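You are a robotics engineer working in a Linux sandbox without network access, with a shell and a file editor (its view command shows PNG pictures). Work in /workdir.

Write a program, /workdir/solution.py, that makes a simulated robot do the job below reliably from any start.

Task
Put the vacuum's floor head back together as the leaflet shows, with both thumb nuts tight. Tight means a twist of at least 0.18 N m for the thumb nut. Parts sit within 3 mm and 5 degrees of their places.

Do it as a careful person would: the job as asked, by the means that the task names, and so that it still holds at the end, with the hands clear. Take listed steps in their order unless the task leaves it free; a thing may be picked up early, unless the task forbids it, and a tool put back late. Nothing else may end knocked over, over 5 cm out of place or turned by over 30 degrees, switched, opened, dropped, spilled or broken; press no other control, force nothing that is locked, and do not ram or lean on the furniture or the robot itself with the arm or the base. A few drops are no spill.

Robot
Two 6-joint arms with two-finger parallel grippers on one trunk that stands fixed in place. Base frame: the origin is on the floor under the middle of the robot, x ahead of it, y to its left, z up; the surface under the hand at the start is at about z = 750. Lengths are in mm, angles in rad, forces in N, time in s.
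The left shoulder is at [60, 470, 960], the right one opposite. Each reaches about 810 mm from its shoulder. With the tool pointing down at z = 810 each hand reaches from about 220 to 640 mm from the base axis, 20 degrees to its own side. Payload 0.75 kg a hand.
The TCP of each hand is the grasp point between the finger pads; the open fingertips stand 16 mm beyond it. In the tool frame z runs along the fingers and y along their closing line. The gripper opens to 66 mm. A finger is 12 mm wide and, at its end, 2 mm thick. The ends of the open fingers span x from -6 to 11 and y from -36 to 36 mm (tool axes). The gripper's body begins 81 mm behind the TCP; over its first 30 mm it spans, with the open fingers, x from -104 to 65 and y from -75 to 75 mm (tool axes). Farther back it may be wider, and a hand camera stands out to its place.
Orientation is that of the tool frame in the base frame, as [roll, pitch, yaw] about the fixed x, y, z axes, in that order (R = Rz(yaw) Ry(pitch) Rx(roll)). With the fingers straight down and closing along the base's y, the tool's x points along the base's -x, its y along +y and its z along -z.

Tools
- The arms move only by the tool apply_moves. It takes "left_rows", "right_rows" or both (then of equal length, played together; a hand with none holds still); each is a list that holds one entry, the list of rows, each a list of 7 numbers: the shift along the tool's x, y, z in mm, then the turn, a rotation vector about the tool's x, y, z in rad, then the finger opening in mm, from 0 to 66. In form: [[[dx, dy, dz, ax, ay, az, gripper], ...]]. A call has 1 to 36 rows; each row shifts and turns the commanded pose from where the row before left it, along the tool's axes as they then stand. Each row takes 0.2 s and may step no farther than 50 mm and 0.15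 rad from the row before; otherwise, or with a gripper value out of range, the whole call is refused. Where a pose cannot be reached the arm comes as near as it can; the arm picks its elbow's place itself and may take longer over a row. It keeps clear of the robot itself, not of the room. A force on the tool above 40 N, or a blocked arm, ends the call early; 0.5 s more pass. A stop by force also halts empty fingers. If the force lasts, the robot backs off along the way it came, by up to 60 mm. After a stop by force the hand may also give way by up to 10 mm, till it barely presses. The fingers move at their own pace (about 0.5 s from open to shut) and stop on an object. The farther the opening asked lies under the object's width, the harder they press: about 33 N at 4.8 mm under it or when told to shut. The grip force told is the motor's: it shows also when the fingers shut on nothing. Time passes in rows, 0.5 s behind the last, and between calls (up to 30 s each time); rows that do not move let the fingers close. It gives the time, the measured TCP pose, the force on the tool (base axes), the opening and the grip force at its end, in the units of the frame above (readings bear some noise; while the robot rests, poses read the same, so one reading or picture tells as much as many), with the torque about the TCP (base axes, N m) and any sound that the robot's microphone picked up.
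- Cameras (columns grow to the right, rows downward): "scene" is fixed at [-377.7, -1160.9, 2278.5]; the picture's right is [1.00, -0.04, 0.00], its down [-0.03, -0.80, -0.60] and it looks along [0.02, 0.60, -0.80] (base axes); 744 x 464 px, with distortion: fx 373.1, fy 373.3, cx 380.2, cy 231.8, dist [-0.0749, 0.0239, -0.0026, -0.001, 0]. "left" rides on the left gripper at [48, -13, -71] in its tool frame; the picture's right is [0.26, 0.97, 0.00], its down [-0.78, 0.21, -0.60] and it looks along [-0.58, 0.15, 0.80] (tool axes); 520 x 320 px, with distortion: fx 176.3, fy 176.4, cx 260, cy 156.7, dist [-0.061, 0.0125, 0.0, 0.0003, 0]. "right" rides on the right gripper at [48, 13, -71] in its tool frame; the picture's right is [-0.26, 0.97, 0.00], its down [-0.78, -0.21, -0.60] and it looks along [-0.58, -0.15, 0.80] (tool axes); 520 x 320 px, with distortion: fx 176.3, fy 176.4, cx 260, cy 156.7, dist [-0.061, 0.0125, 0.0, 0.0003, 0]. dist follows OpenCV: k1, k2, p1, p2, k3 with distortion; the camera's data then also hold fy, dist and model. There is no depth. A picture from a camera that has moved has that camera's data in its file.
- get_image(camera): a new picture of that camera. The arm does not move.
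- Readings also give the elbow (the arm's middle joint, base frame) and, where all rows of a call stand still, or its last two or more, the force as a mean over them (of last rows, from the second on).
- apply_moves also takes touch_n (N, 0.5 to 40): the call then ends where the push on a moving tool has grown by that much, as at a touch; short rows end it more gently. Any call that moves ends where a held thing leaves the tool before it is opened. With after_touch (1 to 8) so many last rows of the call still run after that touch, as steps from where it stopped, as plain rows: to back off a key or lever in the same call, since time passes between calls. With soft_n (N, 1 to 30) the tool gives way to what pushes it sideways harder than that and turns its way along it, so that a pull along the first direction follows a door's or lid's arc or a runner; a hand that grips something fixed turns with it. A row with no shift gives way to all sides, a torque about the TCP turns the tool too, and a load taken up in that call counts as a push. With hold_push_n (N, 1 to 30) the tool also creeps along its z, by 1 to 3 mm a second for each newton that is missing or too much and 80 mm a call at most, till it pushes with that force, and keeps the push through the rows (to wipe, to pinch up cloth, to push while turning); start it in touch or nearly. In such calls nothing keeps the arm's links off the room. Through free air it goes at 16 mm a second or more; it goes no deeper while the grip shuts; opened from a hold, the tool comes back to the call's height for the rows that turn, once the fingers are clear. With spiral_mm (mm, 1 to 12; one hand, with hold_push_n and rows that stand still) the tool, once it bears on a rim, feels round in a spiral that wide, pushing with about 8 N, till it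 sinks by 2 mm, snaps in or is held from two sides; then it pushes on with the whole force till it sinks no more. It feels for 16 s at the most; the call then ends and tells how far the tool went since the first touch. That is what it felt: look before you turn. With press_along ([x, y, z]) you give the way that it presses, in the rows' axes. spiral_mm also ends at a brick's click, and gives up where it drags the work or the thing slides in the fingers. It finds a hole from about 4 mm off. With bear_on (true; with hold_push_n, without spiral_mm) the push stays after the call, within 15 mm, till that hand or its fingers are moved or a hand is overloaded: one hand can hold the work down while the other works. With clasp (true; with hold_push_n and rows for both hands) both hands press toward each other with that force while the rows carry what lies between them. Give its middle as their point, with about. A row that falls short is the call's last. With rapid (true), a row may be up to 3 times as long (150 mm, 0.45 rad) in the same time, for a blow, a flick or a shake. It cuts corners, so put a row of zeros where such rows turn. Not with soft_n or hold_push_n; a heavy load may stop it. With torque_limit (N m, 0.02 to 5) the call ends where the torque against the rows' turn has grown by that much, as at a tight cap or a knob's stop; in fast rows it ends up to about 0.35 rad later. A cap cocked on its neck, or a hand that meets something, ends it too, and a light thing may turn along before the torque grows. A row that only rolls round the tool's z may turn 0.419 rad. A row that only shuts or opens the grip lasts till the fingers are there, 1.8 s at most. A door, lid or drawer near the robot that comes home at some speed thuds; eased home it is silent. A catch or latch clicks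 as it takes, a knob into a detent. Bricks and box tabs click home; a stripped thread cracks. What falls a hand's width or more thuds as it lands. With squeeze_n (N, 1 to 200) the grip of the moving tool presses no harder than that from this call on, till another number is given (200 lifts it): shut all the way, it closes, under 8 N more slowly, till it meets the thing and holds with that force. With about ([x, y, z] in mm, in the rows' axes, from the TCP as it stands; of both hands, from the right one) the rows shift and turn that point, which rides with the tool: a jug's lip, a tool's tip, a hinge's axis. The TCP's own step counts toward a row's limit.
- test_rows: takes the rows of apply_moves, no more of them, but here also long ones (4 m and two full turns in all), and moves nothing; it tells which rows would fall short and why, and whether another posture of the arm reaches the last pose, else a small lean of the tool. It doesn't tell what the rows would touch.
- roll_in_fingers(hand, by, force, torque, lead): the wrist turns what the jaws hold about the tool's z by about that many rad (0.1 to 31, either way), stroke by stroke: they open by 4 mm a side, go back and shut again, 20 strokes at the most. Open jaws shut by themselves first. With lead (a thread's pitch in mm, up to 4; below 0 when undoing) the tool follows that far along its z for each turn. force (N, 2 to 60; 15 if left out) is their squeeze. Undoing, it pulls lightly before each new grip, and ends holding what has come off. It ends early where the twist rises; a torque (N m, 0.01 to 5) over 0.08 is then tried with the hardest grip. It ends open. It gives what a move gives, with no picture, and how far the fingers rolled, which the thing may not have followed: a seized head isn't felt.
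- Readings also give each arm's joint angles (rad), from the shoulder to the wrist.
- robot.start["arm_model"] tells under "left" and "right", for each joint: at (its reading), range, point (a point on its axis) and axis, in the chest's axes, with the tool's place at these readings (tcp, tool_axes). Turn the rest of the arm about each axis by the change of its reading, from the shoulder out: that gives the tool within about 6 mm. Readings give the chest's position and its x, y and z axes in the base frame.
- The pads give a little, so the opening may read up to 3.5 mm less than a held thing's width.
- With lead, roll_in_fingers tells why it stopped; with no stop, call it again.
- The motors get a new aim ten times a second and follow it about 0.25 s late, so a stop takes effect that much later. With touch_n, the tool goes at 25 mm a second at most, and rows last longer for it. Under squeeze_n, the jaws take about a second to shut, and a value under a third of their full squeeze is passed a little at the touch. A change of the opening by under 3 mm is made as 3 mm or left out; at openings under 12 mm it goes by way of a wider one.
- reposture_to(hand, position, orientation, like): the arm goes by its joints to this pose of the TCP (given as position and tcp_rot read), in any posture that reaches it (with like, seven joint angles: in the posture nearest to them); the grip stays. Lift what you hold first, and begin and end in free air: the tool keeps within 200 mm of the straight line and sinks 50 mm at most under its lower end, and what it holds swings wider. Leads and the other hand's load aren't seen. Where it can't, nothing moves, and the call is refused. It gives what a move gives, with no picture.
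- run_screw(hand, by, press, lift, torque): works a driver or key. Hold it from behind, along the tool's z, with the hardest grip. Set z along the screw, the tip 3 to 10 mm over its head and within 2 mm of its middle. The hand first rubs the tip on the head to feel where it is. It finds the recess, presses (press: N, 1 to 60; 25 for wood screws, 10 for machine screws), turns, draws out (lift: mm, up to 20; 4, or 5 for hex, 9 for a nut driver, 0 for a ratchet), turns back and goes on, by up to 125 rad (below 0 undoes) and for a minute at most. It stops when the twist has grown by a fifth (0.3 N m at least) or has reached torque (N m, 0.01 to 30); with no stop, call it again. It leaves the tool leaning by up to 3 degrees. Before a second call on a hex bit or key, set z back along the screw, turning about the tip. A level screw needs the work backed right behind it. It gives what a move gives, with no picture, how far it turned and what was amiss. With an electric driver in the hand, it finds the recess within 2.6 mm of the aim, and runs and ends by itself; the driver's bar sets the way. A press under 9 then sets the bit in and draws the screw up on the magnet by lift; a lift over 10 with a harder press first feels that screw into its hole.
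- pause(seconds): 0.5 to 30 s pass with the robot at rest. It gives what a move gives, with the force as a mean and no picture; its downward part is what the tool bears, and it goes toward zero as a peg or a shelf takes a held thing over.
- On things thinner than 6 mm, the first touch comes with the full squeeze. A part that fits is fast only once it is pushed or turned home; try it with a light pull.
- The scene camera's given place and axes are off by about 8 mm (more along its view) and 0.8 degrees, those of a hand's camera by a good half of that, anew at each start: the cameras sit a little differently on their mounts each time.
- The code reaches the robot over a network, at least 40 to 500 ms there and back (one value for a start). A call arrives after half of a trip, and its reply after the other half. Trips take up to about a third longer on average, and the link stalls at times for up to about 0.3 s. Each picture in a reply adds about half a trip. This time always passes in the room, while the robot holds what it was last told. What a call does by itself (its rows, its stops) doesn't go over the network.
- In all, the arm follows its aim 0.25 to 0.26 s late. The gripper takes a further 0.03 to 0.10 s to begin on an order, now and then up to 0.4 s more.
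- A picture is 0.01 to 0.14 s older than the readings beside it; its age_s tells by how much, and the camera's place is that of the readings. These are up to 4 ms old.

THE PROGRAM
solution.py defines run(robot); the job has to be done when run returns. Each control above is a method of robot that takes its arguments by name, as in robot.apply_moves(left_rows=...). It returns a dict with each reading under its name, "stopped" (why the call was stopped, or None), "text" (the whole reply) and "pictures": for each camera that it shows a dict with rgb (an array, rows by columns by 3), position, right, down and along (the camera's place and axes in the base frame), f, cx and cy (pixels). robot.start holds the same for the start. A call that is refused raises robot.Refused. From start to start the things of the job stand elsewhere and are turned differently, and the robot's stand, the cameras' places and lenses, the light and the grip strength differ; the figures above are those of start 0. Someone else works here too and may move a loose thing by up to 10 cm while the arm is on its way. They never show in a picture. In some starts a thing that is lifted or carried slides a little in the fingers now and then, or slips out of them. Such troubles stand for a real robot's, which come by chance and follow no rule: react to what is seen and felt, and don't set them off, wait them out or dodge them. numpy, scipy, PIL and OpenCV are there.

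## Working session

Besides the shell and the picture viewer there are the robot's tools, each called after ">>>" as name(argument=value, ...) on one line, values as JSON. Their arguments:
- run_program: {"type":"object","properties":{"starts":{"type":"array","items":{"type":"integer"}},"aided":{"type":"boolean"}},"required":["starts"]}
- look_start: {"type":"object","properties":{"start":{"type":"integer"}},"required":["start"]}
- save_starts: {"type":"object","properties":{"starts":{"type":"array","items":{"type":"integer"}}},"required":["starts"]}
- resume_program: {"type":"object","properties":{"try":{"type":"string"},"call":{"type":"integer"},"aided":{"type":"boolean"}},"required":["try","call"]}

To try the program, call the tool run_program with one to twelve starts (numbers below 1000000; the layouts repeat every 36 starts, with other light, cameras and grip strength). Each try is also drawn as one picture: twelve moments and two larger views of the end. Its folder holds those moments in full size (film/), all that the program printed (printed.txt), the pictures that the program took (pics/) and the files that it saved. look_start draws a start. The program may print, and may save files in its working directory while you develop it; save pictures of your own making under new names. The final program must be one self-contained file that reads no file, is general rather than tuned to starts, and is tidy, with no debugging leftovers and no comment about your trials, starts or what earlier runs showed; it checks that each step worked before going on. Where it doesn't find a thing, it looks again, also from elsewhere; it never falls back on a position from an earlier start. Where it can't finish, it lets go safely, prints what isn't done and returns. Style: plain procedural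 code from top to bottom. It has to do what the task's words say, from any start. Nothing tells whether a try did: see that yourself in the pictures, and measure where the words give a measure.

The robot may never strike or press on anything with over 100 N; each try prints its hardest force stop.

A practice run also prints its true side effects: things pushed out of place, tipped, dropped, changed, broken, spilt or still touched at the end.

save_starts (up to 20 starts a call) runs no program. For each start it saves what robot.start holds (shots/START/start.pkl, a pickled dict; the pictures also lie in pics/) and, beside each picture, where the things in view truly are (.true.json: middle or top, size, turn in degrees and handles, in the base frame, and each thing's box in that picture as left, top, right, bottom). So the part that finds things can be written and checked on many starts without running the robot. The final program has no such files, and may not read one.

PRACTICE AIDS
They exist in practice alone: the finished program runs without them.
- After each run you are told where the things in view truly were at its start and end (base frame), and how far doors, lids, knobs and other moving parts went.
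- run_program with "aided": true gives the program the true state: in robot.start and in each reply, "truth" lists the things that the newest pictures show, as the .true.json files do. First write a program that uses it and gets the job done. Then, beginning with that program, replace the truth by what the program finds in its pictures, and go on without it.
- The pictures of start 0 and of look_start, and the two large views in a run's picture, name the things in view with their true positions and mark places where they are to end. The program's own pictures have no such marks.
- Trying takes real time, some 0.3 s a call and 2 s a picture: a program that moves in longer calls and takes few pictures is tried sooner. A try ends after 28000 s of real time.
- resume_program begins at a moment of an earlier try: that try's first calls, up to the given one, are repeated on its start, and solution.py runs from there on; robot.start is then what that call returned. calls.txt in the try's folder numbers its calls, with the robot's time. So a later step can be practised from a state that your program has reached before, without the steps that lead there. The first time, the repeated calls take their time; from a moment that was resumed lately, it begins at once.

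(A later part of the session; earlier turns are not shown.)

```bash
cd /workdir && cat src/d_model.py src/e_find.py src/g_plan.py
```

```text
# ---------------------------------------------------------------- the parts' shapes

def prism(corners, low, high, axes=(0, 1, 2), smooth=False):
    """A convex solid: its face planes, its corners, and its edges with the normals on both sides."""
    A, count = np.eye(3)[list(axes)], len(corners)
    foot, top = [np.c_[corners, np.full(count, z)] @ A for z in (low, high)]
    normals = unit(np.c_[(np.roll(corners, -1, 0) - corners)[:, ::-1] * [1, -1], np.zeros(count)]) @ A
    edges = []
    for i in range(count):
        edges += [(foot[i - 1], foot[i], normals[i - 1], -A[2], False),
                  (top[i - 1], top[i], normals[i - 1], A[2], False),
                  (foot[i], top[i], normals[i - 1], normals[i], smooth)]
    planes = np.r_[np.c_[normals, (normals * foot).sum(1)], [[*-A[2], -low], [*A[2], high]]]
    return SimpleNamespace(planes=planes, corners=np.r_[foot, top], edges=edges)


def box(x0, x1, y0, y1, z0, z1):
    y0, y1 = sorted((y0, y1))
    return prism(np.array([(x0, y0), (x1, y0), (x1, y1), (x0, y1)], float), z0, z1)


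def cylinder(radius, low, high, axes=(0, 1, 2), centre=(0, 0), sides=24):
    angles = np.arange(sides) * 2 * np.pi / sides
    return prism(centre + radius * np.c_[np.cos(angles), np.sin(angles)], low, high, axes, smooth=True)


def depth_in(solids, points):
    """How far points lie inside the solids; below zero outside."""
    return np.max([(solid.planes[:, 3] - points @ solid.planes[:, :3].T).min(-1) for solid in solids], 0)


def shape(solids, spacing):
    """A union of solids, with points along those of their edges that are edges of the whole."""
    edges = [edge for solid in solids for edge in solid.edges]
    counts = [max(1, int(norm(edge[1] - edge[0]) / spacing)) for edge in edges]
    a, b, one, two, smooth = [np.repeat([edge[k] for edge in edges], counts, 0) for k in range(5)]
    points = a + np.concatenate([(np.arange(count) + .5) / count for count in counts])[:, None] * (b - a)
    filled = sum(depth_in(solids, points + .15 * (i * one + j * two)) > 0 for i, j in ((1, 1), (1, -1), (-1, 1)))
    keep = (filled == 0) | (filled == 2) & ~smooth
    corners = np.vstack([solid.corners for solid in solids])
    return SimpleNamespace(solids=solids, hull=corners[ConvexHull(corners).vertices], points=points[keep], along=unit(b - a)[keep], one=one[keep],
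                           two=two[keep], smooth=smooth[keep], hollow=filled[keep] == 2,
                           size=norm(points).max())


def both_sides(*boxes):
    return [box(x0, x1, side * y0, side * y1, z0, z1) for x0, x1, y0, y1, z0, z1 in boxes for side in (1, -1)]


ALONG_X = (1, 2, 0)
SHAPES = {
    "housing": shape([box(-90.2, 30.1, -125.1, 125.1, 0, 4.2), box(-90.2, -86, -125.1, 125.1, 4.2, 39.6),
                      box(-38, -33.9, -125.1, 125.1, 4.2, 39.6), box(-33.9, 30.1, -80.6, 80.6, 4.2, 30),
                      *both_sides(*[(x0, x1, y0, y1, 4.2, 39.6) for x0, x1 in ((-86, -82.2), (-41.8, -38))
                                    for y0, y1 in ((107, 109.9), (122.9, 125.1))]),
                      *both_sides((-33.9, 30.1, 116, 125.1, 4.2, 30), (-33.9, -24, 89.3, 107.3, 4.2, 30),
                                  (20, 30.1, 89.3, 107.3, 4.2, 30)),
                      *both_sides(*[(x0, x1, y0, y1, 4.2, z) for y0, y1 in ((80.6, 89.3), (107.3, 116))
                                    for x0, x1, z in ((-33.9, -5.5, 30), (-5.5, 1.5, 23), (1.5, 30.1, 30))]),
                      *[cylinder(2.9, 30, 44.5, centre=(-2, y), sides=12) for y in (52.3, -52.3)]], 3),
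    "block": shape([box(-5.8, 5.8, -23.45, 23.45, -17.4, -1.8), *both_sides((-5.8, 5.8, 4.7, 23.45, -1.8, 17.4))], 2),
    "roller": shape([cylinder(13.7, -102.7, 102.7, ALONG_X), cylinder(3.9, -119.9, 119.9, ALONG_X, sides=12)], 3),
    "wheel": shape([cylinder(19.5, -6.5, 6.5, ALONG_X), cylinder(13, -6.9, 6.9, ALONG_X),
                    cylinder(2.8, -15.8, 15.8, ALONG_X, sides=12)], 2),
    "plate": shape([box(-60.3, -47.7, -125.2, 125.2, 6, 6.5), box(-16.3, .1, -125.2, 125.2, 6, 6.5),
                    box(-3, .1, -125.2, 125.2, -4.7, 6), box(.1, 60.3, -88, 88, -4.7, -4.2),
                    box(.1, 57.2, -14, 14, -4.2, 5.6),
                    *both_sides((-47.7, -16.3, 31.7, 38.3, 6, 6.5), (-47.7, -16.3, 101.9, 125.2, 6, 6.5),
                                (.1, 60.3, 108.4, 125.2, -4.7, -4.2), (.1, 6.5, 88, 108.4, -4.7, -4.2),
                                (50, 60.3, 88, 108.4, -4.7, -4.2)),
                    *[cylinder(3.5, -4.5, -4, centre=(28.1, y), sides=12) for y in (52, -52)]], 3),
    "nut": shape([cylinder(12.85, -6, 5.8), cylinder(2.9, -6.2, 6, sides=12)], 2)}


# ---------------------------------------------------------------- fitting shapes to pictures

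def hidden(solids, eye, points):
    """Which points cannot be seen from eye for the solids between."""
    way, result = unit(eye - points), np.zeros(len(points), bool)
    for solid in solids:
        slope = way @ solid.planes[:, :3].T + 1e-9
        reach = (solid.planes[:, 3] - .05 - points @ solid.planes[:, :3].T) / slope
        result |= np.where(slope < 0, reach, .4).max(1).clip(.4) < np.where(slope > 0, reach, 1e9).min(1)
    return result


def edges_seen(view, kind, T, others=()):
    """The points on a part's edges that a picture should show, their pixels and the normals there."""
    form, eye = SHAPES[kind], carry(inv(T), view.cam[:3, 3])
    one, two = [((eye - form.points) * normal).sum(1) > 0 for normal in (form.one, form.two)]
    ok = np.where(form.smooth, one != two, one | two | form.hollow)
    points = carry(T, form.points)
    pixels = project(view, points)
    along = project(view, points + .5 * form.along @ T[:3, :3].T) - pixels
    ok &= (sample(view.free, pixels, 0) > .99) & (norm(along) > .1) & (carry(inv(view.cam), points)[:, 2] > 20)
    ok[ok] = ~hidden(form.solids, eye, form.points[ok])
    for other in others:
        back = inv(other.T)
        ok[ok] = ~hidden(SHAPES[other.kind].solids, carry(back, view.cam[:3, 3]), carry(back, points[ok]))
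    return points[ok], pixels[ok], unit(along[ok])[:, ::-1] * [1, -1]


def edges_across(view, pixels, normals, reach):
    """Looks along the normals in half pixels: the steps, and at each where its edge lies and how clear it is."""
    steps = np.arange(-reach - 1, reach + 1.01, .5)
    profile = sum(sample(view.smooth, (pixels + aside * normals[:, ::-1] * [1, -1])[:, None]
                         + steps[:, None] * normals[:, None]) for aside in (-1.2, 0, 1.2)) / 3
    slope = norm(profile[:, 2:] - profile[:, :-2])
    before, at, after = slope[:, :-2], slope[:, 1:-1], slope[:, 2:]
    offsets = steps[2:-2] + np.clip(.25 * (before - after) / np.minimum(before - 2 * at + after, -1e-6), -.5, .5)
    contrast = at / (40 + profile[:, 2:-2].mean(2))
    return offsets, np.sqrt(np.clip((contrast - .02) / .2, 0, 1)) * ((at >= after) & (at > before))


def pixel_slopes(view, points, normals, frame):
    """How far the pixels move along their normals as the points shift and turn with frame."""
    pixels = project(view, points)
    slopes = np.stack([((project(view, points + .1 * axis) - pixels) * normals).sum(1) / .1
                       for axis in frame[:3, :3].T], 1)
    return np.c_[slopes, np.cross(carry(inv(frame), points), slopes)]


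def search(kind, T, views, spread, others, frame, reach=22):
    """The shift and turn in frame's axes, of about the size spread, that lays most edges on the pictures'."""
    clear, J = [], []
    for view in views:
        points, pixels, normals = edges_seen(view, kind, T, others)
        if len(points):
            clear.append(edges_across(view, pixels, normals, reach)[1])
            J.append(pixel_slopes(view, points, normals, frame))
    if not J:
        return np.zeros(6)
    every = sum(map(len, J)) // 400 + 1
    clear, J = np.vstack(clear)[::every].astype(np.float32), np.vstack(J)[::every]
    dice = np.random.default_rng(0)
    errors = np.r_[np.zeros((1, 6)), dice.normal(size=(3000, 6)) * spread]
    for blur, keep in ((1.4, 60), (1.1, 20), (.8, 5), (.6, 1)):
        support = np.minimum(cv2.GaussianBlur(clear, (13, 1), 2 * blur) * blur * 5, 1)
        columns = np.clip(np.round(2 * (errors @ J.T + reach)).astype(int), 0, 4 * reach)
        scores = support[np.arange(len(J)), columns].mean(1) - .006 * norm(errors / spread) ** 2
        best = errors[np.argsort(-scores)[:keep]]
        stride = np.minimum(np.array(spread) / 3, .7 * blur / (np.sqrt((J ** 2).mean(0)) + 1e-9))
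        errors = np.r_[best, np.repeat(best, 900 // keep, 0) + dice.normal(size=(900, 6)) * stride]
    return best[0]


def fit(kind, T, views, spread, others=(), frame=None):
    """Fits a part's edges to the pictures. spread is how far it may shift and turn in frame's axes.

    Gives the pose, the share of its edges that the pictures bear out, and how many points were seen."""
    frame, spread = pose(T[:3, 3]) if frame is None else frame, np.maximum(spread, 1e-5)
    held, error = inv(frame) @ T, search(kind, T, views, spread, others, frame)
    for reach in (3, 2, 1.5, 1.5, 1.5):
        moved = frame @ pose(error[:3], turn(error[3:]))
        H, g, borne, count = np.diag(spread ** -2), -error / spread ** 2, 0, 0
        for view in views:
            points, pixels, normals = edges_seen(view, kind, moved @ held, others)
            if len(points) < 5:
                continue
            offsets, clear = edges_across(view, pixels, normals, reach)
            nearest = np.arange(len(points)), (clear * np.exp(-.5 * (offsets / (.6 * reach)) ** 2)).argmax(1)
            off, clear = offsets[nearest], clear[nearest]
            J = pixel_slopes(view, points, normals, pose(moved[:3, 3], frame))
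            JW = J.T * clear / (1 + (off / (.4 * reach)) ** 2) ** 2 / (.25 * reach ** 2)
            H, g = H + JW @ J, g + JW @ off
            borne, count = borne + (clear * np.exp(-off ** 2)).sum(), count + len(points)
        error = error + np.linalg.solve(H, g)
    return frame @ pose(error[:3], turn(error[3:])) @ held, borne / max(count, 1), count


# ---------------------------------------------------------------- measuring what lies on the board

# The share of a part's edges that the pictures must bear out for it to count as seen.
SEEN = {"housing": .45, "plate": .55, "roller": .45, "nut": .5, "wheel": .4, "block": .52}
IN_NEST = [2.5, 1.5, 0, 0, 0, .01]
LOOKOUTS = ((-30, 170, -1.57), (-40, 100, -.5), (-100, 60, 0), (-30, 60, -1.57), (-80, 260, -1.2))


def others(part):
    return [other for other in [S.housing, *S.parts]
            if other is not part and norm(other.T[:3, 3] - part.T[:3, 3]) < 300]


def refit(part, views, spread):
    """Measures a part anew; True if the pictures show it about where it was thought to be."""
    T, share, count = fit(part.kind, part.T, views, spread, others(part))
    note("refit", part, T, share, count, views)
    seen = share > SEEN[part.kind] and count > 15
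    if seen:
        part.T = T
    return seen


def landmark():
    """The housing; or the sole plate, once that covers it."""
    return next((part for part in S.parts if part.kind == "plate" and part is not S.held
                 and norm(part.T[:2, 3] - [-30, 0]) < 80), S.housing)


def measure_housing(views):
    """Measures where the housing lies in its nest; the parts that are in it go along."""
    mark = landmark()
    if not mark.done:
        return
    T, share, count = fit(mark.kind, flat(-2, 0) @ mark.place, views, IN_NEST, others(mark))
    note("housing", mark, T, share, count, views)
    if share < SEEN["housing"] or count < 15:
        S.astray = True
        raise Trouble("the housing is not seen in its nest")
    T = T @ inv(mark.place)
    for part in [S.housing, *S.parts]:
        if part.done:
            part.T = T @ part.place


def view_of(hand, place, distance, yaw):
    """A list with a picture of a place on the board; an empty one if the arm cannot get there."""
    T = vantage(hand, place, distance, yaw * SIDE[hand])
    if T is None:
        return []
    S.grip[hand] = S.grip[hand] if S.held else 66
    travel(hand, T)
    return [look(hand)]


def measure_mount(hand):
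    poses = [vantage(hand, (x, y * SIDE[hand], 0), 300, yaw * SIDE[hand]) for x, y, yaw in LOOKOUTS]
    views = []
    for T in [T for T in poses if T is not None][1::-1]:
        travel(hand, T)
        views.append(photograph(hand))
    find_mount(hand, views)


def find_board(hand):
    """Finds the board by its mat, and makes sure by the housing that it is not off by a square of the grid."""
    mark = landmark()
    loosen_board(20 * S.astray)
    for x, y, yaw in LOOKOUTS:
        known = S.cal.copy(), S.cov.copy()
        views = view_of(hand, (x, y * SIDE[hand], 0), 300, yaw)
        if views and views[0].located:
            shares = [fit(mark.kind, shifted(mark.T, off * Y), views, IN_NEST, others(mark))[1] for off in (0, 50, -50)]
            say("board", hand, S.cal[:4], shares)
            if shares[0] > max(SEEN[mark.kind], *shares[1:]):
                S.astray = False
                return measure_housing(views)
        S.cal, S.cov = known
    raise Trouble("the board with the housing is not found")


# ---------------------------------------------------------------- planning a grip

BOARD = box(-190, 190, -440, 440, -9, 0)
FIXTURES = [*both_sides((-106, -94, 100, 138, 0, 8), (-106, -80, 126, 138, 0, 8),  # the housing's nest
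                        (31, 43, 100, 138, 0, 8), (10, 43, 126, 138, 0, 8)),
            cylinder(19, 30, 94, ALONG_X, (0, 20), sides=12),  # the housing's neck
            *[box(x - 3, x + 3, y - 6, y + 6, 0, 5) for x in (-14, 14) for y in (225, 365)],  # chocks
            *[box(x - 3, x + 3, y - 12, y + 12, 0, 5) for x in (-95, -125) for y in (-210, -290)],
            *[box(x0, x1, y - 5, y + 5, 0, z) for x0, x1, z in ((-15, 25, 19), (45, 105, 9)) for y in (-220, -370)]]
STANDING = {"block": 18, "wheel": 20, "roller": 15.5, "nut": 6, "plate": 7}  # height of the middle at rest


def clearance(points, but=None):
    """How far each point is from the parts and fixtures."""
    room = -depth_in(FIXTURES, points)
    for part in [S.housing, *S.parts]:
        form = SHAPES[part.kind]
        if part is not but and norm(points - part.T[:3, 3]).min() < form.size + 40:
            room = np.minimum(room, -depth_in(form.solids, carry(inv(part.T), points)))
    return room


def gripper(opening):
    """Points on the fingers and on the front of the gripper's body, about the fingertips."""
    back = np.array([0, 3, 6, 10, 14, 19, 24, 30, 37, 45, 55, 66.])[:, None, None]
    x, y = np.linspace(0, 1, 5)[:, None], np.linspace(0, 1, 3)
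    finger = np.stack(np.broadcast_arrays(-4.5 - .37 * back + x * (9.5 + .57 * back),
                                          opening / 2 + .1 * back + y * (2 + .33 * back), -back), -1).reshape(-1, 3)
    body = np.mgrid[-107:63:13, -75:76:15, -97:-96].reshape(3, -1).T
    camera = np.mgrid[28:69:10, -35:36:14, -78:-77].reshape(3, -1).T
    return np.r_[finger, finger * [1, -1, 1], body, camera]


def finger_room(T, opening, part):
    """How much room the gripper has at T, leaving aside the part that it takes."""
    points = carry(T, gripper(opening))
    floor = np.minimum(points[:, 2] + 9, -depth_in([BOARD], points)).min()
    return clearance(points, part).min() if floor > 1.2 else 0


def level(v):
    return unit(np.cross(Z, v) + 1e-6 * X)


def holds(part):
    """Where a part can be gripped: point, closing line, width, depth past the point, and if that suits its seat."""
    middle, (x, y, z) = part.T[:3, 3], part.T[:3, :3].T
    if part.kind == "block":
        return [(middle, x, 12, 8, True), (middle, x, 12, -4, False), (middle, y, 47, 0, False),
                (middle, y, 47, -9, False)]
    if part.kind == "wheel":
        return [(middle, x, 14, -9, True), (middle, level(x), 40, 1, False)]
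    if part.kind == "roller":
        return [(middle + along * x, level(x), 30, 1, abs(along) < 20) for along in (0, 15, -15, 35, -35)]
    if part.kind == "plate":
        return [(carry(part.T, (13, 0, 0)), y, 28, 1.7, True)]
    across = level(z)
    return ([(middle, turn(a * z) @ across, 26, 3, True) for a in np.arange(6) * np.pi / 6]
            + [(middle, across, 26, -1, False), (middle, z, 12, -4, False)])


def grasps(part):
    """All ways to take a part that an arm reaches with room for the fingers, the easiest first."""
    found = []
    for rank, (point, closing, width, depth, seats) in enumerate(holds(part)):
        if abs(closing[2]) > .3:
            continue
        for lean in np.arange(-7, 8) * np.pi / 28:
            z = turn(lean * closing) @ unit(closing * closing[2] - Z)
            for y in (closing, -closing):
                T = pose(point + depth * z, np.c_[np.cross(y, z), y, z])
                hands = [hand for hand in HANDS if reaches(hand, T, before(T), shifted(T, 30 * Z))]
                for spare in (18, 10, 6) if hands else ():
                    opening = min(66, width + spare)
                    room = finger_room(T, opening, part)
                    if room > 1.5:
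                        cost = 4 * abs(lean) + 3 / min(room, 8) + 6 / spare + rank * (part.kind != "nut") / 2
                        found += [SimpleNamespace(hand=hand, T=T, opening=opening, width=width, seats=seats,
                                                  cost=cost + strain(hand, T)) for hand in hands]
                        break
    return sorted(found, key=lambda grasp: grasp.cost)


def before(T):
    """The pose from which the fingers go in to T."""
    return backed(T, max(45, (58 - T[2, 3]) / -T[2, 2]))


def grip_of(part, tip):
    """The part's pose about the fingertips; a round part is turned in itself so that it counts as upright."""
    grip = inv(tip) @ part.T
    up = -grip[2, :3]
    if part.kind in ("wheel", "roller"):
        return grip @ pose(R=turn(np.arctan2(-up[1], up[2]) * X))
    if part.kind == "nut" and up[2] < 0:
        return grip @ pose(R=DOWN)
    return grip


def headings(kind):
    """The turns about z that leave a part looking the same."""
    return {"plate": [0], "nut": np.arange(12) * np.pi / 6}.get(kind, [0, np.pi])


def seating(hand, kind, grip, seat):
    """The strain and the pose of the easiest way into a seat for a part that is held so; or None."""
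    options = []
    for yaw in headings(kind):
        T = seat.T @ flat(0, 0, 0, yaw)
        tip = S.housing.T @ T @ inv(grip)
        lean = np.arccos(min(1, -tip[2, 2]))
        if lean < {"nut": .25, "block": .3}.get(kind, .5) and reaches(hand, tip, shifted(tip, 40 * Z)):
            options.append((strain(hand, tip), T))
    return min(options, key=lambda option: option[0], default=None)


def resting_poses(part, grip):
    """Turns in which a held part may be put down, with what each costs; upright is best."""
    poses = [(0, np.eye(3), STANDING[part.kind])]
    if part.kind == "block":
        poses += [(4, turn(a * Y), 6) for a in (np.pi / 2, -np.pi / 2)]
    return [(cost + 2 * (1 + (grip[:3, :3] @ R.T)[2, 2]), R, height) for cost, R, height in poses
            if (grip[:3, :3] @ R.T)[2, 2] < -.65]


def free_place(hand, part, grip, opening, taker):
    """A free place on the mat where a held part can be put down, best within the taker's reach."""
    spots = np.array([(x, y, 0.) for x in (-160, -145, -130, -70, -30, 10, 60, 110) for y in np.arange(-380, 381, 20)])
    room = np.min([clearance(spots + height * Z, part) for height in (3, 15)], 0)
    takes = np.array([reaches(taker, downward(spot), downward(spot + 60 * Z)) for spot in spots])
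    costs = 20 * ~takes + norm(spots - part.T[:3, 3]) / 300 + 60 / np.clip(room, 1, 45) + (spots[:, 0] < -150) / 4
    poses, form = resting_poses(part, grip), SHAPES[part.kind]
    options = sorted((costs[i] + cost, i, k) for i in np.flatnonzero(room > 20) for k, (cost, _, _) in enumerate(poses))
    for cost, i, k in options[:80]:
        places = [flat(*spots[i, :2], poses[k][2], yaw) @ pose(R=poses[k][1]) for yaw in np.arange(8) * np.pi / 4]
        places = [T for T in places if reaches(hand, T @ inv(grip), before(T @ inv(grip)))]
        for T in sorted(places, key=lambda T: strain(hand, T @ inv(grip))):
            points = carry(T, form.points[::5])
            if (clearance(points, part).min() > 6 and np.all(np.abs(points[:, :2]) < [182, 432])
                    and finger_room(T @ inv(grip), opening, part) > 5):
                return cost + strain(hand, T @ inv(grip)), T
    return None


def plan(part, seat):
    """A grasp that takes the part straight to its seat; failing that, one that takes it to a better place."""
    options = grasps(part)
    direct = []
    for grasp in options if seat else ():
        found = grasp.seats and grasp.hand in seat.hands and seating(grasp.hand, part.kind, grip_of(part, grasp.T), seat)
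        if found and found[0] < 3:
            direct.append((grasp.cost + found[0], grasp))
    if direct:
        best = min(direct, key=lambda option: option[0])[1]
        best.direct = True
        return best
    best = None
    for grasp in options:
        if best is not None and grasp.cost > best.total - 1.3:
            break
        taker = seat.hands[0] if seat else grasp.hand
        found = free_place(grasp.hand, part, grip_of(part, grasp.T), grasp.opening, taker)
        if found and (best is None or grasp.cost + found[0] < best.total):
            best, grasp.total, grasp.direct, grasp.taker = grasp, grasp.cost + found[0], False, taker
    if best is None:
        raise Trouble(f"there is no way to take the {part.kind}")
    return best
```

```bash
cd /workdir && cat src/c_cam.py
```

```text
# ---------------------------------------------------------------- the hand cameras

def project(view, points, cam=None):
    """The pixels at which points are seen."""
    cam = view.cam if cam is None else cam
    p = (points - cam[:3, 3]) @ cam[:3, :3]
    x, y = p[..., 0] / np.maximum(p[..., 2], .01), p[..., 1] / np.maximum(p[..., 2], .01)
    k, r2 = view.dist, np.minimum(x * x + y * y, 5)
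    radial = 1 + r2 * (k[0] + r2 * (k[1] + r2 * k[4]))
    x, y = np.clip(x, -20, 20), np.clip(y, -20, 20)
    u = x * radial + 2 * k[2] * x * y + k[3] * (r2 + 2 * np.minimum(x * x, 5))
    v = y * radial + 2 * k[3] * x * y + k[2] * (r2 + 2 * np.minimum(y * y, 5))
    return np.stack([view.K[0, 2] + view.K[0, 0] * u, view.K[1, 2] + view.K[1, 1] * v], -1)


def rays(view, pixels):
    """The directions of pixels in the camera's axes, with z = 1."""
    xy = cv2.undistortPointsIter(np.array(pixels, float).reshape(-1, 1, 2), view.K, view.dist,
                                 None, None, (3, 20, 1e-6)).reshape(-1, 2)
    return np.c_[xy, np.ones(len(xy))]


def sample(image, pixels, outside=None):
    """The image's values at any array of pixels."""
    row = np.asarray(pixels, np.float32).reshape(-1, 2)
    padded = np.r_[row, np.zeros((256 - len(row) % 256, 2), np.float32)].reshape(-1, 256, 2)
    border = dict(borderMode=cv2.BORDER_REPLICATE) if outside is None else dict(borderValue=outside)
    values = cv2.remap(image, padded, None, cv2.INTER_LINEAR, **border)
    return values.reshape(-1, *image.shape[2:])[:len(row)].reshape(*np.shape(pixels)[:-1], *image.shape[2:])


def outline(view, bodies, cam=None):
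    """A picture that is 1 where any of the convex bodies, each given by its corners, is seen."""
    cam = view.cam if cam is None else cam
    image = np.zeros(view.rgb.shape[:2], np.uint8)
    for corners in bodies:
        i, j = np.triu_indices(len(corners), 1)
        t = np.linspace(0, 1, 9 if len(corners) < 30 else 3)[:, None, None]
        points = (corners[i] + t * (corners[j] - corners[i])).reshape(-1, 3)
        points = points[(points - cam[:3, 3]) @ cam[:3, 2] > 3]
        if len(points):
            hull = cv2.convexHull(np.round(project(view, points, cam) * 8).astype(np.int32))
            cv2.fillConvexPoly(image, hull, 1, shift=3)
    return image


# One finger about the middle of its tip, y outward: a wedge and the knuckle below the camera.
FINGER = [np.array([(-4.5, 0, 0), (5, 0, 0), (-4.5, 2, 0), (5, 2, 0), (-29, 7, -66), (-29, 28, -66),
                    (16, 26, -56), (15, 5, -52), (16, 9, -91), (-24, 9, -91), (16, 30, -91)], float),
          np.array([(16 + 8.5 * np.cos(a), y, -67 + 8.5 * np.sin(a))
                    for a in np.arange(10) * np.pi / 5 for y in (7, 27)])]
# Its three straight edges against the background, each with a direction that leaves the finger.
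FINGER_EDGES = [((5.1, 2.1, 0), (11.2, 15.5, -31), X, 14), ((-4.5, 0, 0), (-25.35, 5.7, -56), -X, 14),
                ((2.7, 0, 0), (-2.1, 0, 0), Z, 4)]


def fingers(width):
    return [(corners + [0, width / 2, 0]) * [1, side, 1] for side in (1, -1) for corners in FINGER]


def find_mount(hand, views):
    """Measures how the camera sits on its mount from the open fingers in its pictures."""
    grey = cv2.GaussianBlur(np.mean([v.rgb.mean(2) for v in views], 0).astype(np.float32), (0, 0), .7)
    points, along, away = [], [], []
    for side in (1, -1):
        for a, b, out, count in FINGER_EDGES:
            a, b = [(np.array(p) + [0, S.width[hand] / 2, 0]) * [1, side, 1] for p in (a, b)]
            points += [a + t * (b - a) for t in np.linspace(.08, 1, count)]
            along, away = along + [unit(b - a)] * count, away + [out] * count
    points, view = np.array(points), views[0]

    def seen(error, shift=0):
        return project(view, points + shift, nudge(S.mount[hand], error))

    error = np.zeros(6)
    normal = unit((seen(error, .2 * np.array(along)) - seen(error))[:, ::-1] * [1, -1])
    normal *= np.sign(((seen(error, .2 * np.array(away)) - seen(error)) * normal).sum(1))[:, None]
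    shifts = np.mgrid[-15:16, -15:16, -15:16].reshape(3, -1).T
    pixels, shade = seen(error, -shifts[:, None]), np.log(grey + 15)
    contrast = sample(shade, pixels + 1.5 * normal) - sample(shade, pixels - 1.5 * normal)
    error[:3] = shifts[np.clip(contrast, -.5, .7).mean(1).argmax()]
    spread = np.array([4, 4, 4, .006, .006, .006])
    for reach in (3, 2, 1.5):
        steps = np.arange(-reach - 1, reach + 1.01, .125)
        profile = sample(grey, seen(error)[:, None] + steps[:, None] * normal[:, None])
        rise = profile[:, 16:] - profile[:, :-16]
        found = seen(error) + steps[8 + rise.argmax(1), None] * normal
        weight = np.clip(rise.max(1) / 15, 0, 1) / .4
        fit = least_squares(lambda e: np.r_[((seen(e) - found) * normal).sum(1) * weight, e / spread],
                            error, x_scale=spread, loss="cauchy")
        error = fit.x
    part = MOUNT[hand]
    S.cal[part], S.cov[part], S.cov[:, part] = error, 0, 0
    S.cov[part, part] = np.linalg.inv(fit.jac.T @ fit.jac + np.diag(spread ** -2.) / 2)


MAT = np.array([184., 434])  # half sizes of the mat within the board's wooden rim


def mat_lines():
    """The mat's grid lines and outline in short pieces: points on each, the way across it, and which are outline."""
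    pieces = [(level * across + (start + np.linspace(1.5, 23.5, 12))[:, None] * along, across * (-1) ** (level < 0),
               abs(level) == half)
              for across, along, half, length in ((X, Y, *MAT), (Y, X, *MAT[::-1]))
              for level in [*np.arange(-400, 401, 50), -half, half] if abs(level) <= half
              for start in np.arange(-425, 425, 25) if abs(start + 12.5) + 12.5 < length]
    return [np.array(column) for column in zip(*pieces)]


LINES, ACROSS, RIM = mat_lines()


def rough_camera(view, cov):
    """The camera's pose, within cov of its guess, that best explains where mat, wood and red housing are seen."""
    pixels = 6 * np.argwhere(view.free[::6, ::6] > 0)[:, ::-1]
    colour, ray = sample(view.smooth, pixels) + 10, rays(view, pixels).astype(np.float32)
    warm = np.clip((np.log(colour[:, 0] / colour[:, 2]) - .27) / .12, -1, 1)
    mat = np.where(warm > 0, -warm, -warm * (np.abs(colour[:, 1] - 112) < 70))
    if landmark() is S.housing:
        red = np.where(colour[:, 0] > 2 * colour[:, 1:].max(1), 2, -np.abs(mat) * .7)
    else:
        red = np.where(colour[:, 0] > 2.6 * colour[:, 2], 2, np.maximum(mat, 0))

    def scores(errors):
        d = (Rotation.from_rotvec(errors[:, 3:]).as_matrix() @ view.cam[:3, :3]).astype(np.float32) @ ray.T
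        place = (view.cam[:3, 3] + errors[:, :3]).astype(np.float32)[..., None]
        slope = d[:, :2] / np.maximum(-d[:, 2:], .05)

        def inside(x, z, half):
            hit = place[:, :2] + slope * (place[:, 2:] - z)
            return np.clip(np.minimum(half[0] - np.abs(hit[:, 0] - x), half[1] - np.abs(hit[:, 1])) / 5 + .5, 0, 1)

        housing = np.maximum.reduce([inside(-32, 0, (60, 125)), inside(-32, 30, (60, 125)), inside(-64, 40, (28, 125))])
        return (inside(0, 0, MAT.astype(np.float32)) * (1 - housing)) @ mat + housing @ red

    dice, weight = np.random.default_rng(0), np.linalg.inv(cov)
    errors = dice.multivariate_normal(np.zeros(6), 1.5 * cov, 300 + 20 * int(min(np.sqrt(cov[0, 0]), 100)))
    for _ in range(16):
        total = np.concatenate([scores(errors[i:i + 200]) for i in range(0, len(errors), 200)])
        best = errors[np.argsort(((errors @ weight) * errors).sum(1) - total)[:20]]
        errors = np.r_[best[:5], dice.multivariate_normal(best[:10].mean(0), 1.6 * np.cov(best.T), 150)]
    return nudge(view.cam, best[0])


def lines_seen(view, cam):
    """Looks across the pieces of the mat's lines in half pixels. Gives at each step where the line lies
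    and how clear it is, and how the pieces' pixels move with the camera."""
    pixels, way = project(view, LINES, cam), unit(LINES - cam[:3, 3])
    seen = (sample(view.mat, pixels, 0) > .99) & (way @ cam[:3, 2] > .4) & (way[..., 2] < -.35)
    ok = (seen.sum(1) >= 6) & (RIM | (norm(LINES[:, 6] - cam[:3, 3]) < 480))
    points, pixels, weights = LINES[ok], pixels[ok], seen[ok] / seen[ok].sum(1, keepdims=True)
    normals = unit(np.gradient(pixels, axis=1)[..., ::-1] * [1, -1])
    normals *= np.sign(((project(view, points + ACROSS[ok, None], cam) - pixels) * normals).sum(2))[..., None]
    J = np.stack([(((project(view, points, nudge(cam, 1e-4 * e)) - pixels) * normals).sum(2) * weights).sum(1) / 1e-4
                  for e in np.eye(6)], 1)
    steps = np.arange(-25, 25.1, .5)
    grey = sample(cv2.GaussianBlur(view.rgb.mean(2), (0, 0), .8), pixels[:, :, None] + steps[:, None] * normals[:, :, None])
    grey, squares = [(values * weights[..., None]).sum(1) for values in (grey, grey ** 2)]
    before, at, after = grey[:, :-12], grey[:, 6:-6], grey[:, 12:]
    ridge, level = at - (before + after) / 2, 20 + (before + after) / 2
    even = (squares - grey ** 2)[:, 6:-6] < (.08 * level) ** 2
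    clear = np.clip((ridge - .3 * np.abs(before - after)) / level * 70 - .4, 0, 1) * even * (ridge < .5 * level)
    rise = grey[:, 8:-4] - grey[:, 4:-8]
    ridge, clear = np.where(RIM[ok, None], rise, ridge), np.where(RIM[ok, None], np.clip(rise / level * 5 - .3, 0, 1), clear)
    before, at, after = ridge[:, :-2], ridge[:, 1:-1], ridge[:, 2:]
    offsets = steps[7:-7] + np.clip(.25 * (before - after) / np.minimum(before - 2 * at + after, -1e-6), -.5, .5)
    return offsets, clear[:, 1:-1] * ((at >= after) & (at > before)), J, RIM[ok]


def best_shift(clear, J, cov):
    """The error, of about the covariance cov, that moves most points onto clear marks; J tells how they move."""
    clear, middle = np.pad(clear.astype(np.float32), ((0, 0), (8, 8))), clear.shape[1] // 2 + 8
    dice, weight = np.random.default_rng(0), np.linalg.inv(cov)
    errors = np.r_[np.zeros((1, 6)), dice.normal(size=(3000, 6)) @ np.linalg.cholesky(cov).T]
    for blur, keep in ((2, 60), (1.4, 60), (1.1, 20), (.8, 5), (.6, 1)):
        support = np.minimum(cv2.GaussianBlur(clear, (17, 1), 2 * blur) * blur * 5, 1)
        columns = np.clip(np.round(2 * errors @ J.T + middle).astype(int), 0, 2 * middle)
        scores = support[np.arange(len(J)), columns].mean(1) - .004 * ((errors @ weight) * errors).sum(1)
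        best = errors[np.argsort(-scores)[:keep]]
        stride = np.linalg.cholesky(np.linalg.inv(9 * weight + 2 * J.T @ J / len(J) / blur ** 2))
        errors = np.r_[best, np.repeat(best, 900 // keep, 0) + dice.normal(size=(900, 6)) @ stride.T]
    return best[0]


def nearest_marks(offsets, clear, reach):
    """For each point the offset and the clearness of the best mark nearby."""
    nearest = np.arange(len(clear)), (clear * np.exp(-.5 * (offsets / (.6 * reach)) ** 2)).argmax(1)
    return offsets[nearest], clear[nearest]


def fit_mat(view, cam, cov, pixels=None):
    """The camera's pose by the mat's lines, within cov of the guess cam, which may be known to be right to so many pixels.

    Gives the pose, its information matrix, how many pieces bear it out and what share they are."""
    _, clear, J, _ = lines_seen(view, cam)
    if len(J) < 5:
        return cam, np.eye(6), 0, 0
    weight = np.linalg.inv(cov) + (J.T @ J / len(J) / pixels ** 2 if pixels else 0)
    error = best_shift(clear, J, np.linalg.inv(weight))
    for reach in (3, 2, 1.5, 1.5, 1.5):
        offsets, clear, J, rim = lines_seen(view, nudge(cam, error))
        off, clear = nearest_marks(offsets, clear, reach)
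        JW = J.T * clear / (1 + (off / (.4 * reach)) ** 2) ** 2 / (np.where(rim, 1, .25) * reach) ** 2
        information = JW @ J + np.diag([1e-4] * 3 + [1] * 3)
        measured = error + np.linalg.solve(information, JW @ off)
        error = np.linalg.solve(information + weight, information @ measured)
    borne = clear * np.exp(-(off / .8) ** 2)
    return nudge(cam, measured), information, borne.sum(), borne.sum() / max(len(J), 1)


def camera_at(hand, q, cal):
    return tip_at(hand, q, cal) @ mount(hand, cal)


def camera_slopes(hand, q, cal):
    """How the camera's pose changes with each number of the calibration."""
    cam, J = camera_at(hand, q, cal), np.zeros((6, len(cal)))
    for i in np.r_[0:4, OFFSETS[hand], MOUNT[hand]]:
        J[:, i] = gap(cam, camera_at(hand, q, cal + 1e-4 * np.eye(len(cal))[i])) / 1e-4
    return J


def learn(view, cam, information):
    """Updates the calibration (a Kalman filter) with one measured pose of a camera."""
    noise = np.linalg.inv(information) + np.diag([.1 ** 2] * 3 + [.0004 ** 2] * 3)
    cal = S.cal
    for _ in range(3):
        J = camera_slopes(view.hand, view.q, cal)
        gain = S.cov @ J.T @ np.linalg.inv(J @ S.cov @ J.T + noise)
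        cal = S.cal + gain @ (gap(camera_at(view.hand, view.q, cal), cam) + J @ (cal - S.cal))
    S.cal, S.cov = cal, S.cov - gain @ J @ S.cov
    S.cov = (S.cov + S.cov.T) / 2


def loosen_board(by):
    """Lets the calibration expect that the board has moved by about so much."""
    S.cov[:4, :4] += np.diag([by, by, 0, by / 400]) ** 2


def camera_of(picture):
    u, _, v = np.linalg.svd(np.array([picture["right"], picture["down"], picture["along"]]).T)
    return pose(picture["position"], u @ v)


def photograph(hand):
    picture = S.robot.get_image(camera=hand)["pictures"][hand]
    K = np.array([[picture["f"], 0, picture["cx"]], [0, picture.get("fy", picture["f"]), picture["cy"]], [0, 0, 1]])
    q = backward(hand, camera_of(picture) @ inv(TIP @ S.mount[hand]))
    return SimpleNamespace(hand=hand, q=q, K=K, dist=np.array(picture.get("dist", [0] * 5), float),
                           rgb=picture["rgb"].astype(np.float32), width=S.width[hand])


def mask_fingers(view):
    covered = cv2.dilate(outline(view, fingers(view.width), mount(view.hand)), np.ones((5, 5), np.uint8))
    view.free = np.pad(1 - covered[3:-3, 3:-3], 3).astype(np.float32)
    view.smooth, view.mat = cv2.GaussianBlur(view.rgb, (0, 0), .6), view.free


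def mask_parts(view):
    """Keeps the search for the mat's lines to where nothing stands on it."""
    if S.held is not None and S.out == view.hand:
        S.held.T = tip_at(view.hand, view.q) @ S.held.grip
    covered = outline(view, [carry(part.T, SHAPES[part.kind].hull) for part in [S.housing, *S.parts]]
                      + [solid.corners for solid in FIXTURES])
    view.mat = view.free * (1 - cv2.dilate(covered, np.ones((7, 7), np.uint8)))


def locate(view):
    """Finds where over the board the camera was, and learns from it."""
    hand = view.hand
    joints, moved = OFFSETS[hand], np.minimum(np.abs(view.q - S.looked[hand]), .5)
    S.cov[joints, joints] += np.diag(.0005 ** 2 + (.002 * moved) ** 2)
    S.looked[hand] = view.q
    loosen_board(.15)
    guess, J = camera_at(hand, view.q, S.cal), camera_slopes(hand, view.q, S.cal)
    cov, slid = J @ S.cov @ J.T, J[:, :4] @ np.diag([4, 4, .5, .01]) ** 2 @ J[:, :4].T
    view.cam, view.located = guess, False
    lost = np.trace(cov[:3, :3]) > 50
    if lost:
        view.cam = rough_camera(view, cov)
    mask_parts(view)
    if S.held is None or S.held.kind != "plate":
        cam, information, count, share = fit_mat(view, view.cam, 2 * cov + slid, 5 * lost)
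        miss = gap(guess, cam)
        odd = miss @ np.linalg.solve(cov + np.linalg.inv(information), miss)
        spy(view, lost, miss, count, share, information, odd)
        view.located = count * share > 9 or count > 6 and share > .2 and odd < 40
        if view.located and odd > 40:
            loosen_board(norm(miss[:2]))
            S.cov[joints, joints] += np.eye(6) * (norm(miss[3:]) / 2) ** 2
        if view.located:
            learn(view, cam, information)
    view.cam = camera_at(hand, view.q, S.cal)
    view.tip = view.cam @ inv(mount(hand))
    return view


def look(hand):
    view = photograph(hand)
    mask_fingers(view)
    return locate(view)


def vantage(hand, place, distance, yaw=0., pixel_row=-.5, tilt=0.):
    """The pose from which the camera sees place over the fingertips, as steeply as the arm can."""
    eye = mount(hand) @ pose(distance * unit(np.array([0, pixel_row, 1])))
    for lean in np.radians(np.arange(0, 50, 4)):
        T = downward((0, 0, 0), yaw, (lean + tilt) * outward(hand, np.array(place, float)))
        T = shifted(T, place - (T @ eye)[:3, 3])
        if reaches(hand, T) and joints_for(hand, T)[2] > .6:
            return T
    return None
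```

```bash
cd /workdir && cat src/f_detect.py; cat ed.py dv.py sv.py tr.py
```

```text
# ---------------------------------------------------------------- finding the parts

CELL = 4
LATTICE = np.mgrid[-224:225:CELL, -476:477:CELL, -8:69:CELL].transpose(1, 2, 3, 0).astype(np.float32)
UNDER_PLATE = box(-60, 60, -125, 125, -30, 12)
KINDS = ("plate", "roller", "nut", "wheel", "block")
# How a part can lie: its turn before the yaw, the range of yaws that differ, and how many to try.
RESTS = {"plate": [((0, 0, 0), 2 * np.pi, 60)], "roller": [((0, 0, 0), np.pi, 36)],
         "nut": [((0, 0, 0), 0, 1), ((0, .6, 0), 2 * np.pi, 8), ((0, np.pi / 2, 0), np.pi, 6)],
         "wheel": [((0, 0, 0), np.pi, 12), ((0, 1.06, 0), 2 * np.pi, 8)],
         "block": [((0, 0, 0), np.pi, 16), ((np.pi, 0, 0), np.pi, 16), ((0, np.pi / 2, 0), 2 * np.pi, 24)]}
LOOSE = {"plate": [4, 4, 3, .03, .08, .04], "roller": [6, 3, 3, 0, .03, .04], "nut": [2, 2, 3, .2, .2, 0],
         "wheel": [4, 4, 3, 0, .06, .2], "block": [2.5, 2.5, 3, .04, .04, .12]}
MERIT = {"plate": .8, "roller": .6, "nut": .62, "wheel": .6, "block": .68}
OVERVIEW = ((0, 170, -1.57), (0, 40, -1.57), (0, 300, -1.57), (0, 420, -1.57), (-50, 260, 0), (-170, 230, 0),
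            (-170, 60, -.4))
CLOSE_VIEW = [(x, y, yaw) for x, yaw in ((-170, -1.57), (-150, .3), (0, 0), (130, -1.2)) for y in (50, 220, 390)]


def ramp(values, zero, one):
    return np.clip((values - zero) / (one - zero), 0, 1)


def likeness(view):
    """How much each pixel looks like each kind of part, by its colour against the mat's."""
    pixels = project(view, LINES[~RIM, 6])
    mat = sample(view.smooth, pixels)[sample(view.mat, pixels, 0) > .99]
    shade = np.log((view.smooth + 12) / ((np.median(mat, 0) if len(mat) else 100) + 12))
    light, red, green = shade.mean(2), shade[..., 0] - shade[..., 1], shade[..., 1] - shade[..., 2]
    return [ramp(light, .1, .3) * ramp(red + green, .4, .25),
            ramp(green + .8 * light, .5, .75) * ramp(red, .1, .3),
            ramp(green - red, .3, .5) * ramp(red, .55, .35),
            ramp(2 * (red + green) - light, .6, 1) * ramp(red + green, .55, .35) * ramp(light, -.1, -.4),
            ramp(light + 2 * green, .15, .45) * ramp(green, .4, .27) * ramp(red, .3, .2)]


def votes(views):
    """For each kind, how well the pictures agree that it fills each cell of the lattice."""
    total, weights = np.zeros((len(KINDS), *LATTICE.shape[:3]), np.float32), .2
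    for view in views:
        way = LATTICE - view.cam[:3, 3].astype(np.float32)
        pixels = project(view, LATTICE, view.cam.astype(np.float32))
        weight = sample(view.free, pixels, 0) * (unit(way) @ view.cam[:3, 2] > .4) * np.minimum(300 / norm(way), 1) ** 3
        total += np.array([sample(image.astype(np.float32), pixels) for image in likeness(view)]) * weight
        weights = weights + weight
    return total / weights


def filled(solids, T, margin):
    """The cells of the lattice that lie in solids at the pose T, or within margin of them."""
    corners, cells = carry(T, np.vstack([solid.corners for solid in solids])), np.zeros(LATTICE.shape[:3], bool)
    near = np.all((LATTICE > corners.min(0) - margin) & (LATTICE < corners.max(0) + margin), -1)
    cells[near] = depth_in(solids, carry(inv(T), LATTICE[near])) > -margin
    return cells


def template(kind, R):
    """Points that a part turned by R fills, and points beside it that it leaves free, with their weights."""
    corners = SHAPES[kind].hull @ R.T
    points = np.mgrid[tuple(slice(low - margin, high + margin, 2) for low, high, margin
                            in zip(corners.min(0), corners.max(0), (12, 12, .5)))].transpose(1, 2, 3, 0)
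    inside = depth_in(SHAPES[kind].solids, points @ R) > -(1.1 if kind == "plate" else 0)
    away = 2 * cv2.distanceTransform((~inside.any(2)).astype(np.uint8), cv2.DIST_L2, 3)
    beside = ((away > 3) & (away < 11))[..., None] & inside.any((0, 1))
    return points[inside | beside], (inside / inside.sum() - beside / beside.sum())[inside | beside]


def likely_poses(kind, volume, count):
    """The best few places for a part, each with its best turns, by laying its shape over the votes."""
    form, size = SHAPES[kind], (144, 270, 30)
    spectrum, rests = scipy.fft.rfftn(volume.astype(np.float32), size), []
    floor = 45 * (np.abs(carry(inv(S.housing.T), LATTICE)[..., :2] + [30, 0]) < [70, 135]).all(-1)
    beyond = np.any(np.abs(LATTICE[..., :2] + [8, 0]) > [206, 462], -1)
    for tilt, period, steps in RESTS[kind]:
        points, weights = template(kind, turn(tilt))
        best, best_yaw = np.full(volume.shape, -1, np.float32), np.zeros(volume.shape, np.float32)
        for yaw in np.arange(steps) * period / steps:
            pattern = np.zeros(size, np.float32)
            np.add.at(pattern, tuple(np.round(-points @ turn(yaw * Z).T / CELL).astype(int).T), weights)
            scores = scipy.fft.irfftn(spectrum * scipy.fft.rfftn(pattern), size)[tuple(map(slice, volume.shape))]
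            best_yaw[scores > best] = yaw
            best = np.maximum(best, scores)
        best -= ramp(LATTICE[..., 2] + (form.hull @ turn(tilt)[2]).min() - floor, 10, 40) + beyond
        rests.append((turn(tilt), best, best_yaw))
    places = []
    for _ in range(count):
        scores = np.max([best for _, best, _ in rests], 0)
        near = norm(LATTICE - LATTICE.reshape(-1, 3)[scores.argmax()])
        poses = []
        for R, best, best_yaw in rests:
            cell = np.unravel_index(np.where(near < 13, best, -1).argmax(), best.shape)
            poses.append((best[cell], flat(*LATTICE[cell], best_yaw[cell]) @ pose(R=R)))
            best[near < min(.9 * form.size + 6, 40)] = -1
        places.append(poses)
    return places


def best_views(views, place):
    """The few pictures that show a place from nearest."""
    seeing = [view for view in views if sample(view.free, project(view, place[None]), 0)[0] > .99
              and unit(place - view.cam[:3, 3]) @ view.cam[:3, 2] > .4]
    return sorted(seeing, key=lambda view: norm(place - view.cam[:3, 3]))[:4]


def likely_part(kind, poses, views):
    """Fits the edges of a part from each of the poses; gives the best fit's merit and the part."""
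    tries = [(0, None)]
    for rank, (score, T) in enumerate(poses):
        if score < max(.08, .6 * max(score for score, _ in poses)):
            continue
        seeing = best_views(views, T[:3, 3])
        for yaw in np.arange(6) * np.pi / 6 if kind == "wheel" and rank == 0 else [0]:
            part = SimpleNamespace(kind=kind, T=nudge(T, np.r_[0, 0, 0, yaw * Z]), done=False)
            part.T, share, count = fit(kind, part.T, seeing, LOOSE[kind], others(part), part.T)
            tries.append((share * count / (count + 10) + .3 * score - .06 * (rank > 0), part))
    return max(tries, key=lambda item: item[0])


def missing():
    """The kinds of the parts whose places are not known."""
    kinds = [seat.kind for seat in SEATS]
    for part in S.parts:
        kinds.remove(part.kind)
    return kinds


def forget(part):
    S.parts = [other for other in S.parts if other is not part]


def find_parts(views, doubt=0.):
    """Drops the loose parts that the pictures no longer show, and looks in them for the missing ones."""
    views = [view for view in views if view.located]
    for part in S.parts:
        seeing = best_views(views, part.T[:3, 3])
        if not part.done and len(seeing) > 2 and not refit(part, seeing, [2, 2, 1, .02, .02, .05]):
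            forget(part)
    volumes = votes(views) * ~filled([BOARD, *FIXTURES], np.eye(4), 1)
    for kind in sorted(set(missing()), key=KINDS.index):
        taken = np.any([filled([UNDER_PLATE] if part.kind == "plate" and not part.done else SHAPES[part.kind].solids,
                               part.T, 1 if part.done else 5) for part in [S.housing, *S.parts]], 0)
        places = likely_poses(kind, volumes[KINDS.index(kind)] * ~taken, 1 if kind in ("plate", "roller") else 5)
        for merit, part in sorted((likely_part(kind, poses, views) for poses in places), key=lambda item: -item[0]):
            if (merit > MERIT[kind] - doubt and kind in missing()
                    and all(norm(part.T[:3, 3] - other.T[:3, 3]) > 11 for other in S.parts)):
                S.parts.append(part)
                say("found", kind, part.T[:3, 3].round(1), part.T[2, :3].round(2), merit)


def survey(places, distance):
    """Pictures of the places, given for the left half of the board, and of their mirror images."""
    return [view for hand in sorted(HANDS, key=lambda hand: hand != S.out) for x, y, yaw in places
            for view in view_of(hand, (x, y * SIDE[hand], 0), distance, yaw)]


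def views_about(place, distance, count):
    """Pictures of a place from different sides."""
    views = []
    for hand in sorted(HANDS, key=lambda hand: -SIDE[hand] * place[1] - 80 * (hand == S.out)):
        for yaw in (-1.57, 0, -2.4, .8, -.8):
            if len(views) < count:
                views += view_of(hand, place, distance, yaw)
    return views


def seek(kind, place=None):
    """Looks for a missing part: about the place where it was, all over the board, then from nearer."""
    wanted = missing().count(kind)
    views = []
    for stage in range(place is None, 4):
        if stage == 0:
            views += views_about(place * [1, 1, 0], 230, 3)
        elif stage == 1:
            views += survey(OVERVIEW, 290)
        elif stage == 2:
            views += survey(CLOSE_VIEW, 200)
        find_parts(views, .12 * (stage == 3))
        if missing().count(kind) < wanted:
            return
    raise Trouble(f"a {kind} is nowhere to be seen")


def sub(p,a,b,c=1):
    p='/workdir/src/'+[f for f in __import__('os').listdir('/workdir/src') if f.startswith(p+'_')][0] if len(p)==1 else p
    s=open(p).read(); assert a in s,(p,a); open(p,'w').write(s.replace(a,b) if c==0 else s.replace(a,b,c))
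import pickle,sys,os,time,glob,numpy as np,cv2
os.system('cd /workdir; cat src/[a-z]_*.py > sol.py')
from sol import *
from dev import montage,gam
from lay import layout
np.set_printoptions(precision=2,suppress=True,linewidth=220)
KIND={'bearing block':'block','small wheel':'wheel','brush roller':'roller','sole plate':'plate','thumb nut':'nut','floor head housing':'housing'}
def revive(v):
    v=SimpleNamespace(**v); v.rgb=v.rgb.astype(np.float32); v.free=v.free.astype(np.float32); v.smooth=cv2.GaussianBlur(v.rgb,(0,0),.6); return v
def keep(run):
    K=pickle.load(open(glob.glob(f'/workdir/runs/{run}*/keep.pkl')[0],'rb')); K['views']=[revive(v) for v in K.get('views',[])]
    if 'cal' in K: S.cal,S.mount=K['cal'],K['mount']
    return K
def true_parts(L):
    b=[t for t in L if 'board' in t['name']][0]; B=flat(*b['centre'][:2],759,np.radians(b['yaw']+90)); P=[]
    for t in L:
        k=KIND.get(t['name'])
        if k=='housing': P.append(SimpleNamespace(kind=k,T=np.eye(4),tilt=0))
        elif k: P.append(SimpleNamespace(kind=k,T=inv(B)@flat(*t['centre'],np.radians(t['yaw']+(90 if k=='plate' else 0))),tilt=t['tilt']))
    return P
def overlay(v,parts,sc=3,g=.7,others=True):
    im=cv2.resize(gam(v.rgb,g),None,fx=sc,fy=sc,interpolation=cv2.INTER_CUBIC)
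    for p in parts:
        for u in edges_seen(v,p.kind,p.T,[o for o in parts if o is not p] if others else ())[1]: cv2.circle(im,tuple(((u+.5)*sc-.5).round().astype(int).tolist()),1 if sc>2.5 else 0,(0,255,255),-1)
    return im
def crop(v,parts,place,half=40,sc=5,g=.6):
    c=project(v,np.array(place,float)).round().astype(int); im=np.pad(overlay(v,parts,sc,g),((200*sc,200*sc),(200*sc,200*sc),(0,0))); c=np.clip(c,-100,[620,420])+200
    return im[(c[1]-half)*sc:(c[1]+half)*sc,(c[0]-half)*sc:(c[0]+half)*sc]
def data(n):
    K=pickle.load(open(f'/workdir/data/{n}.pkl','rb')); S.cal,S.mount=K['cal'],K['mount']; S.out=S.held=None
    S.housing,S.parts=SimpleNamespace(kind='housing',T=flat(-1.5,0)),[]
    return [revive(v) for v in K['views']],K['true']
def cp(run,name):
    c=pickle.load(open(glob.glob(f'/workdir/runs/{run}*/cp_{name}.pkl')[0],'rb')); S.__dict__.update(c['S']); return c['n']
import sol
sol.say=lambda *a:print(*a); sol.note=sol.spy=lambda *a:None
from dv import *
K=keep(sys.argv[1]); idx=[int(a) for a in sys.argv[2].split(',')] if len(sys.argv)>2 and sys.argv[2]!='-' else range(len(K['views']))
sc=float(sys.argv[3]) if len(sys.argv)>3 else .6
V=[K['views'][i] for i in idx]
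montage([overlay(v,v.parts)[:660,180:1380] for v in V],'pics/a.png',sc,int(1900/(1200*sc)),[f'{i} {v.tag}' for i,v in zip(idx,V)])
# trace: replay a run with its own solution.py and print tip poses for a range of calls
import sys,glob,pickle,importlib.util,numpy as np,io,contextlib
from rp import Fake
run,a,b=sys.argv[1],int(sys.argv[2]),int(sys.argv[3])
sp=importlib.util.spec_from_file_location('m',glob.glob(f'/workdir/runs/{run}*/solution.py')[0]); m=importlib.util.module_from_spec(sp); sp.loader.exec_module(m)
m.dump=lambda:None; m.checkpoint=lambda *n:None; out=sys.stdout; old=m.read
def read(r):
    old(r); S=m.S; n=getattr(S.robot,'n',0)
    if a<=n<=b and S.out:
        h=S.out; T=m.tip_at(h); P=T@S.held.grip if S.held else T
        print(n,h[0],'tip',T[:3,3].round(1),'held',(m.inv(S.housing.T)@P)[:3,3].round(1),'z',T[:3,2].round(2),'F',np.round(r[h+'_ft_force']),'q',S.q[h].round(2),'w',S.width[h],file=out)
m.read=read
with contextlib.redirect_stdout(io.StringIO()):
    try: m.run(Fake(run,b+1))
    except KeyboardInterrupt as e: print(e,file=out)
```

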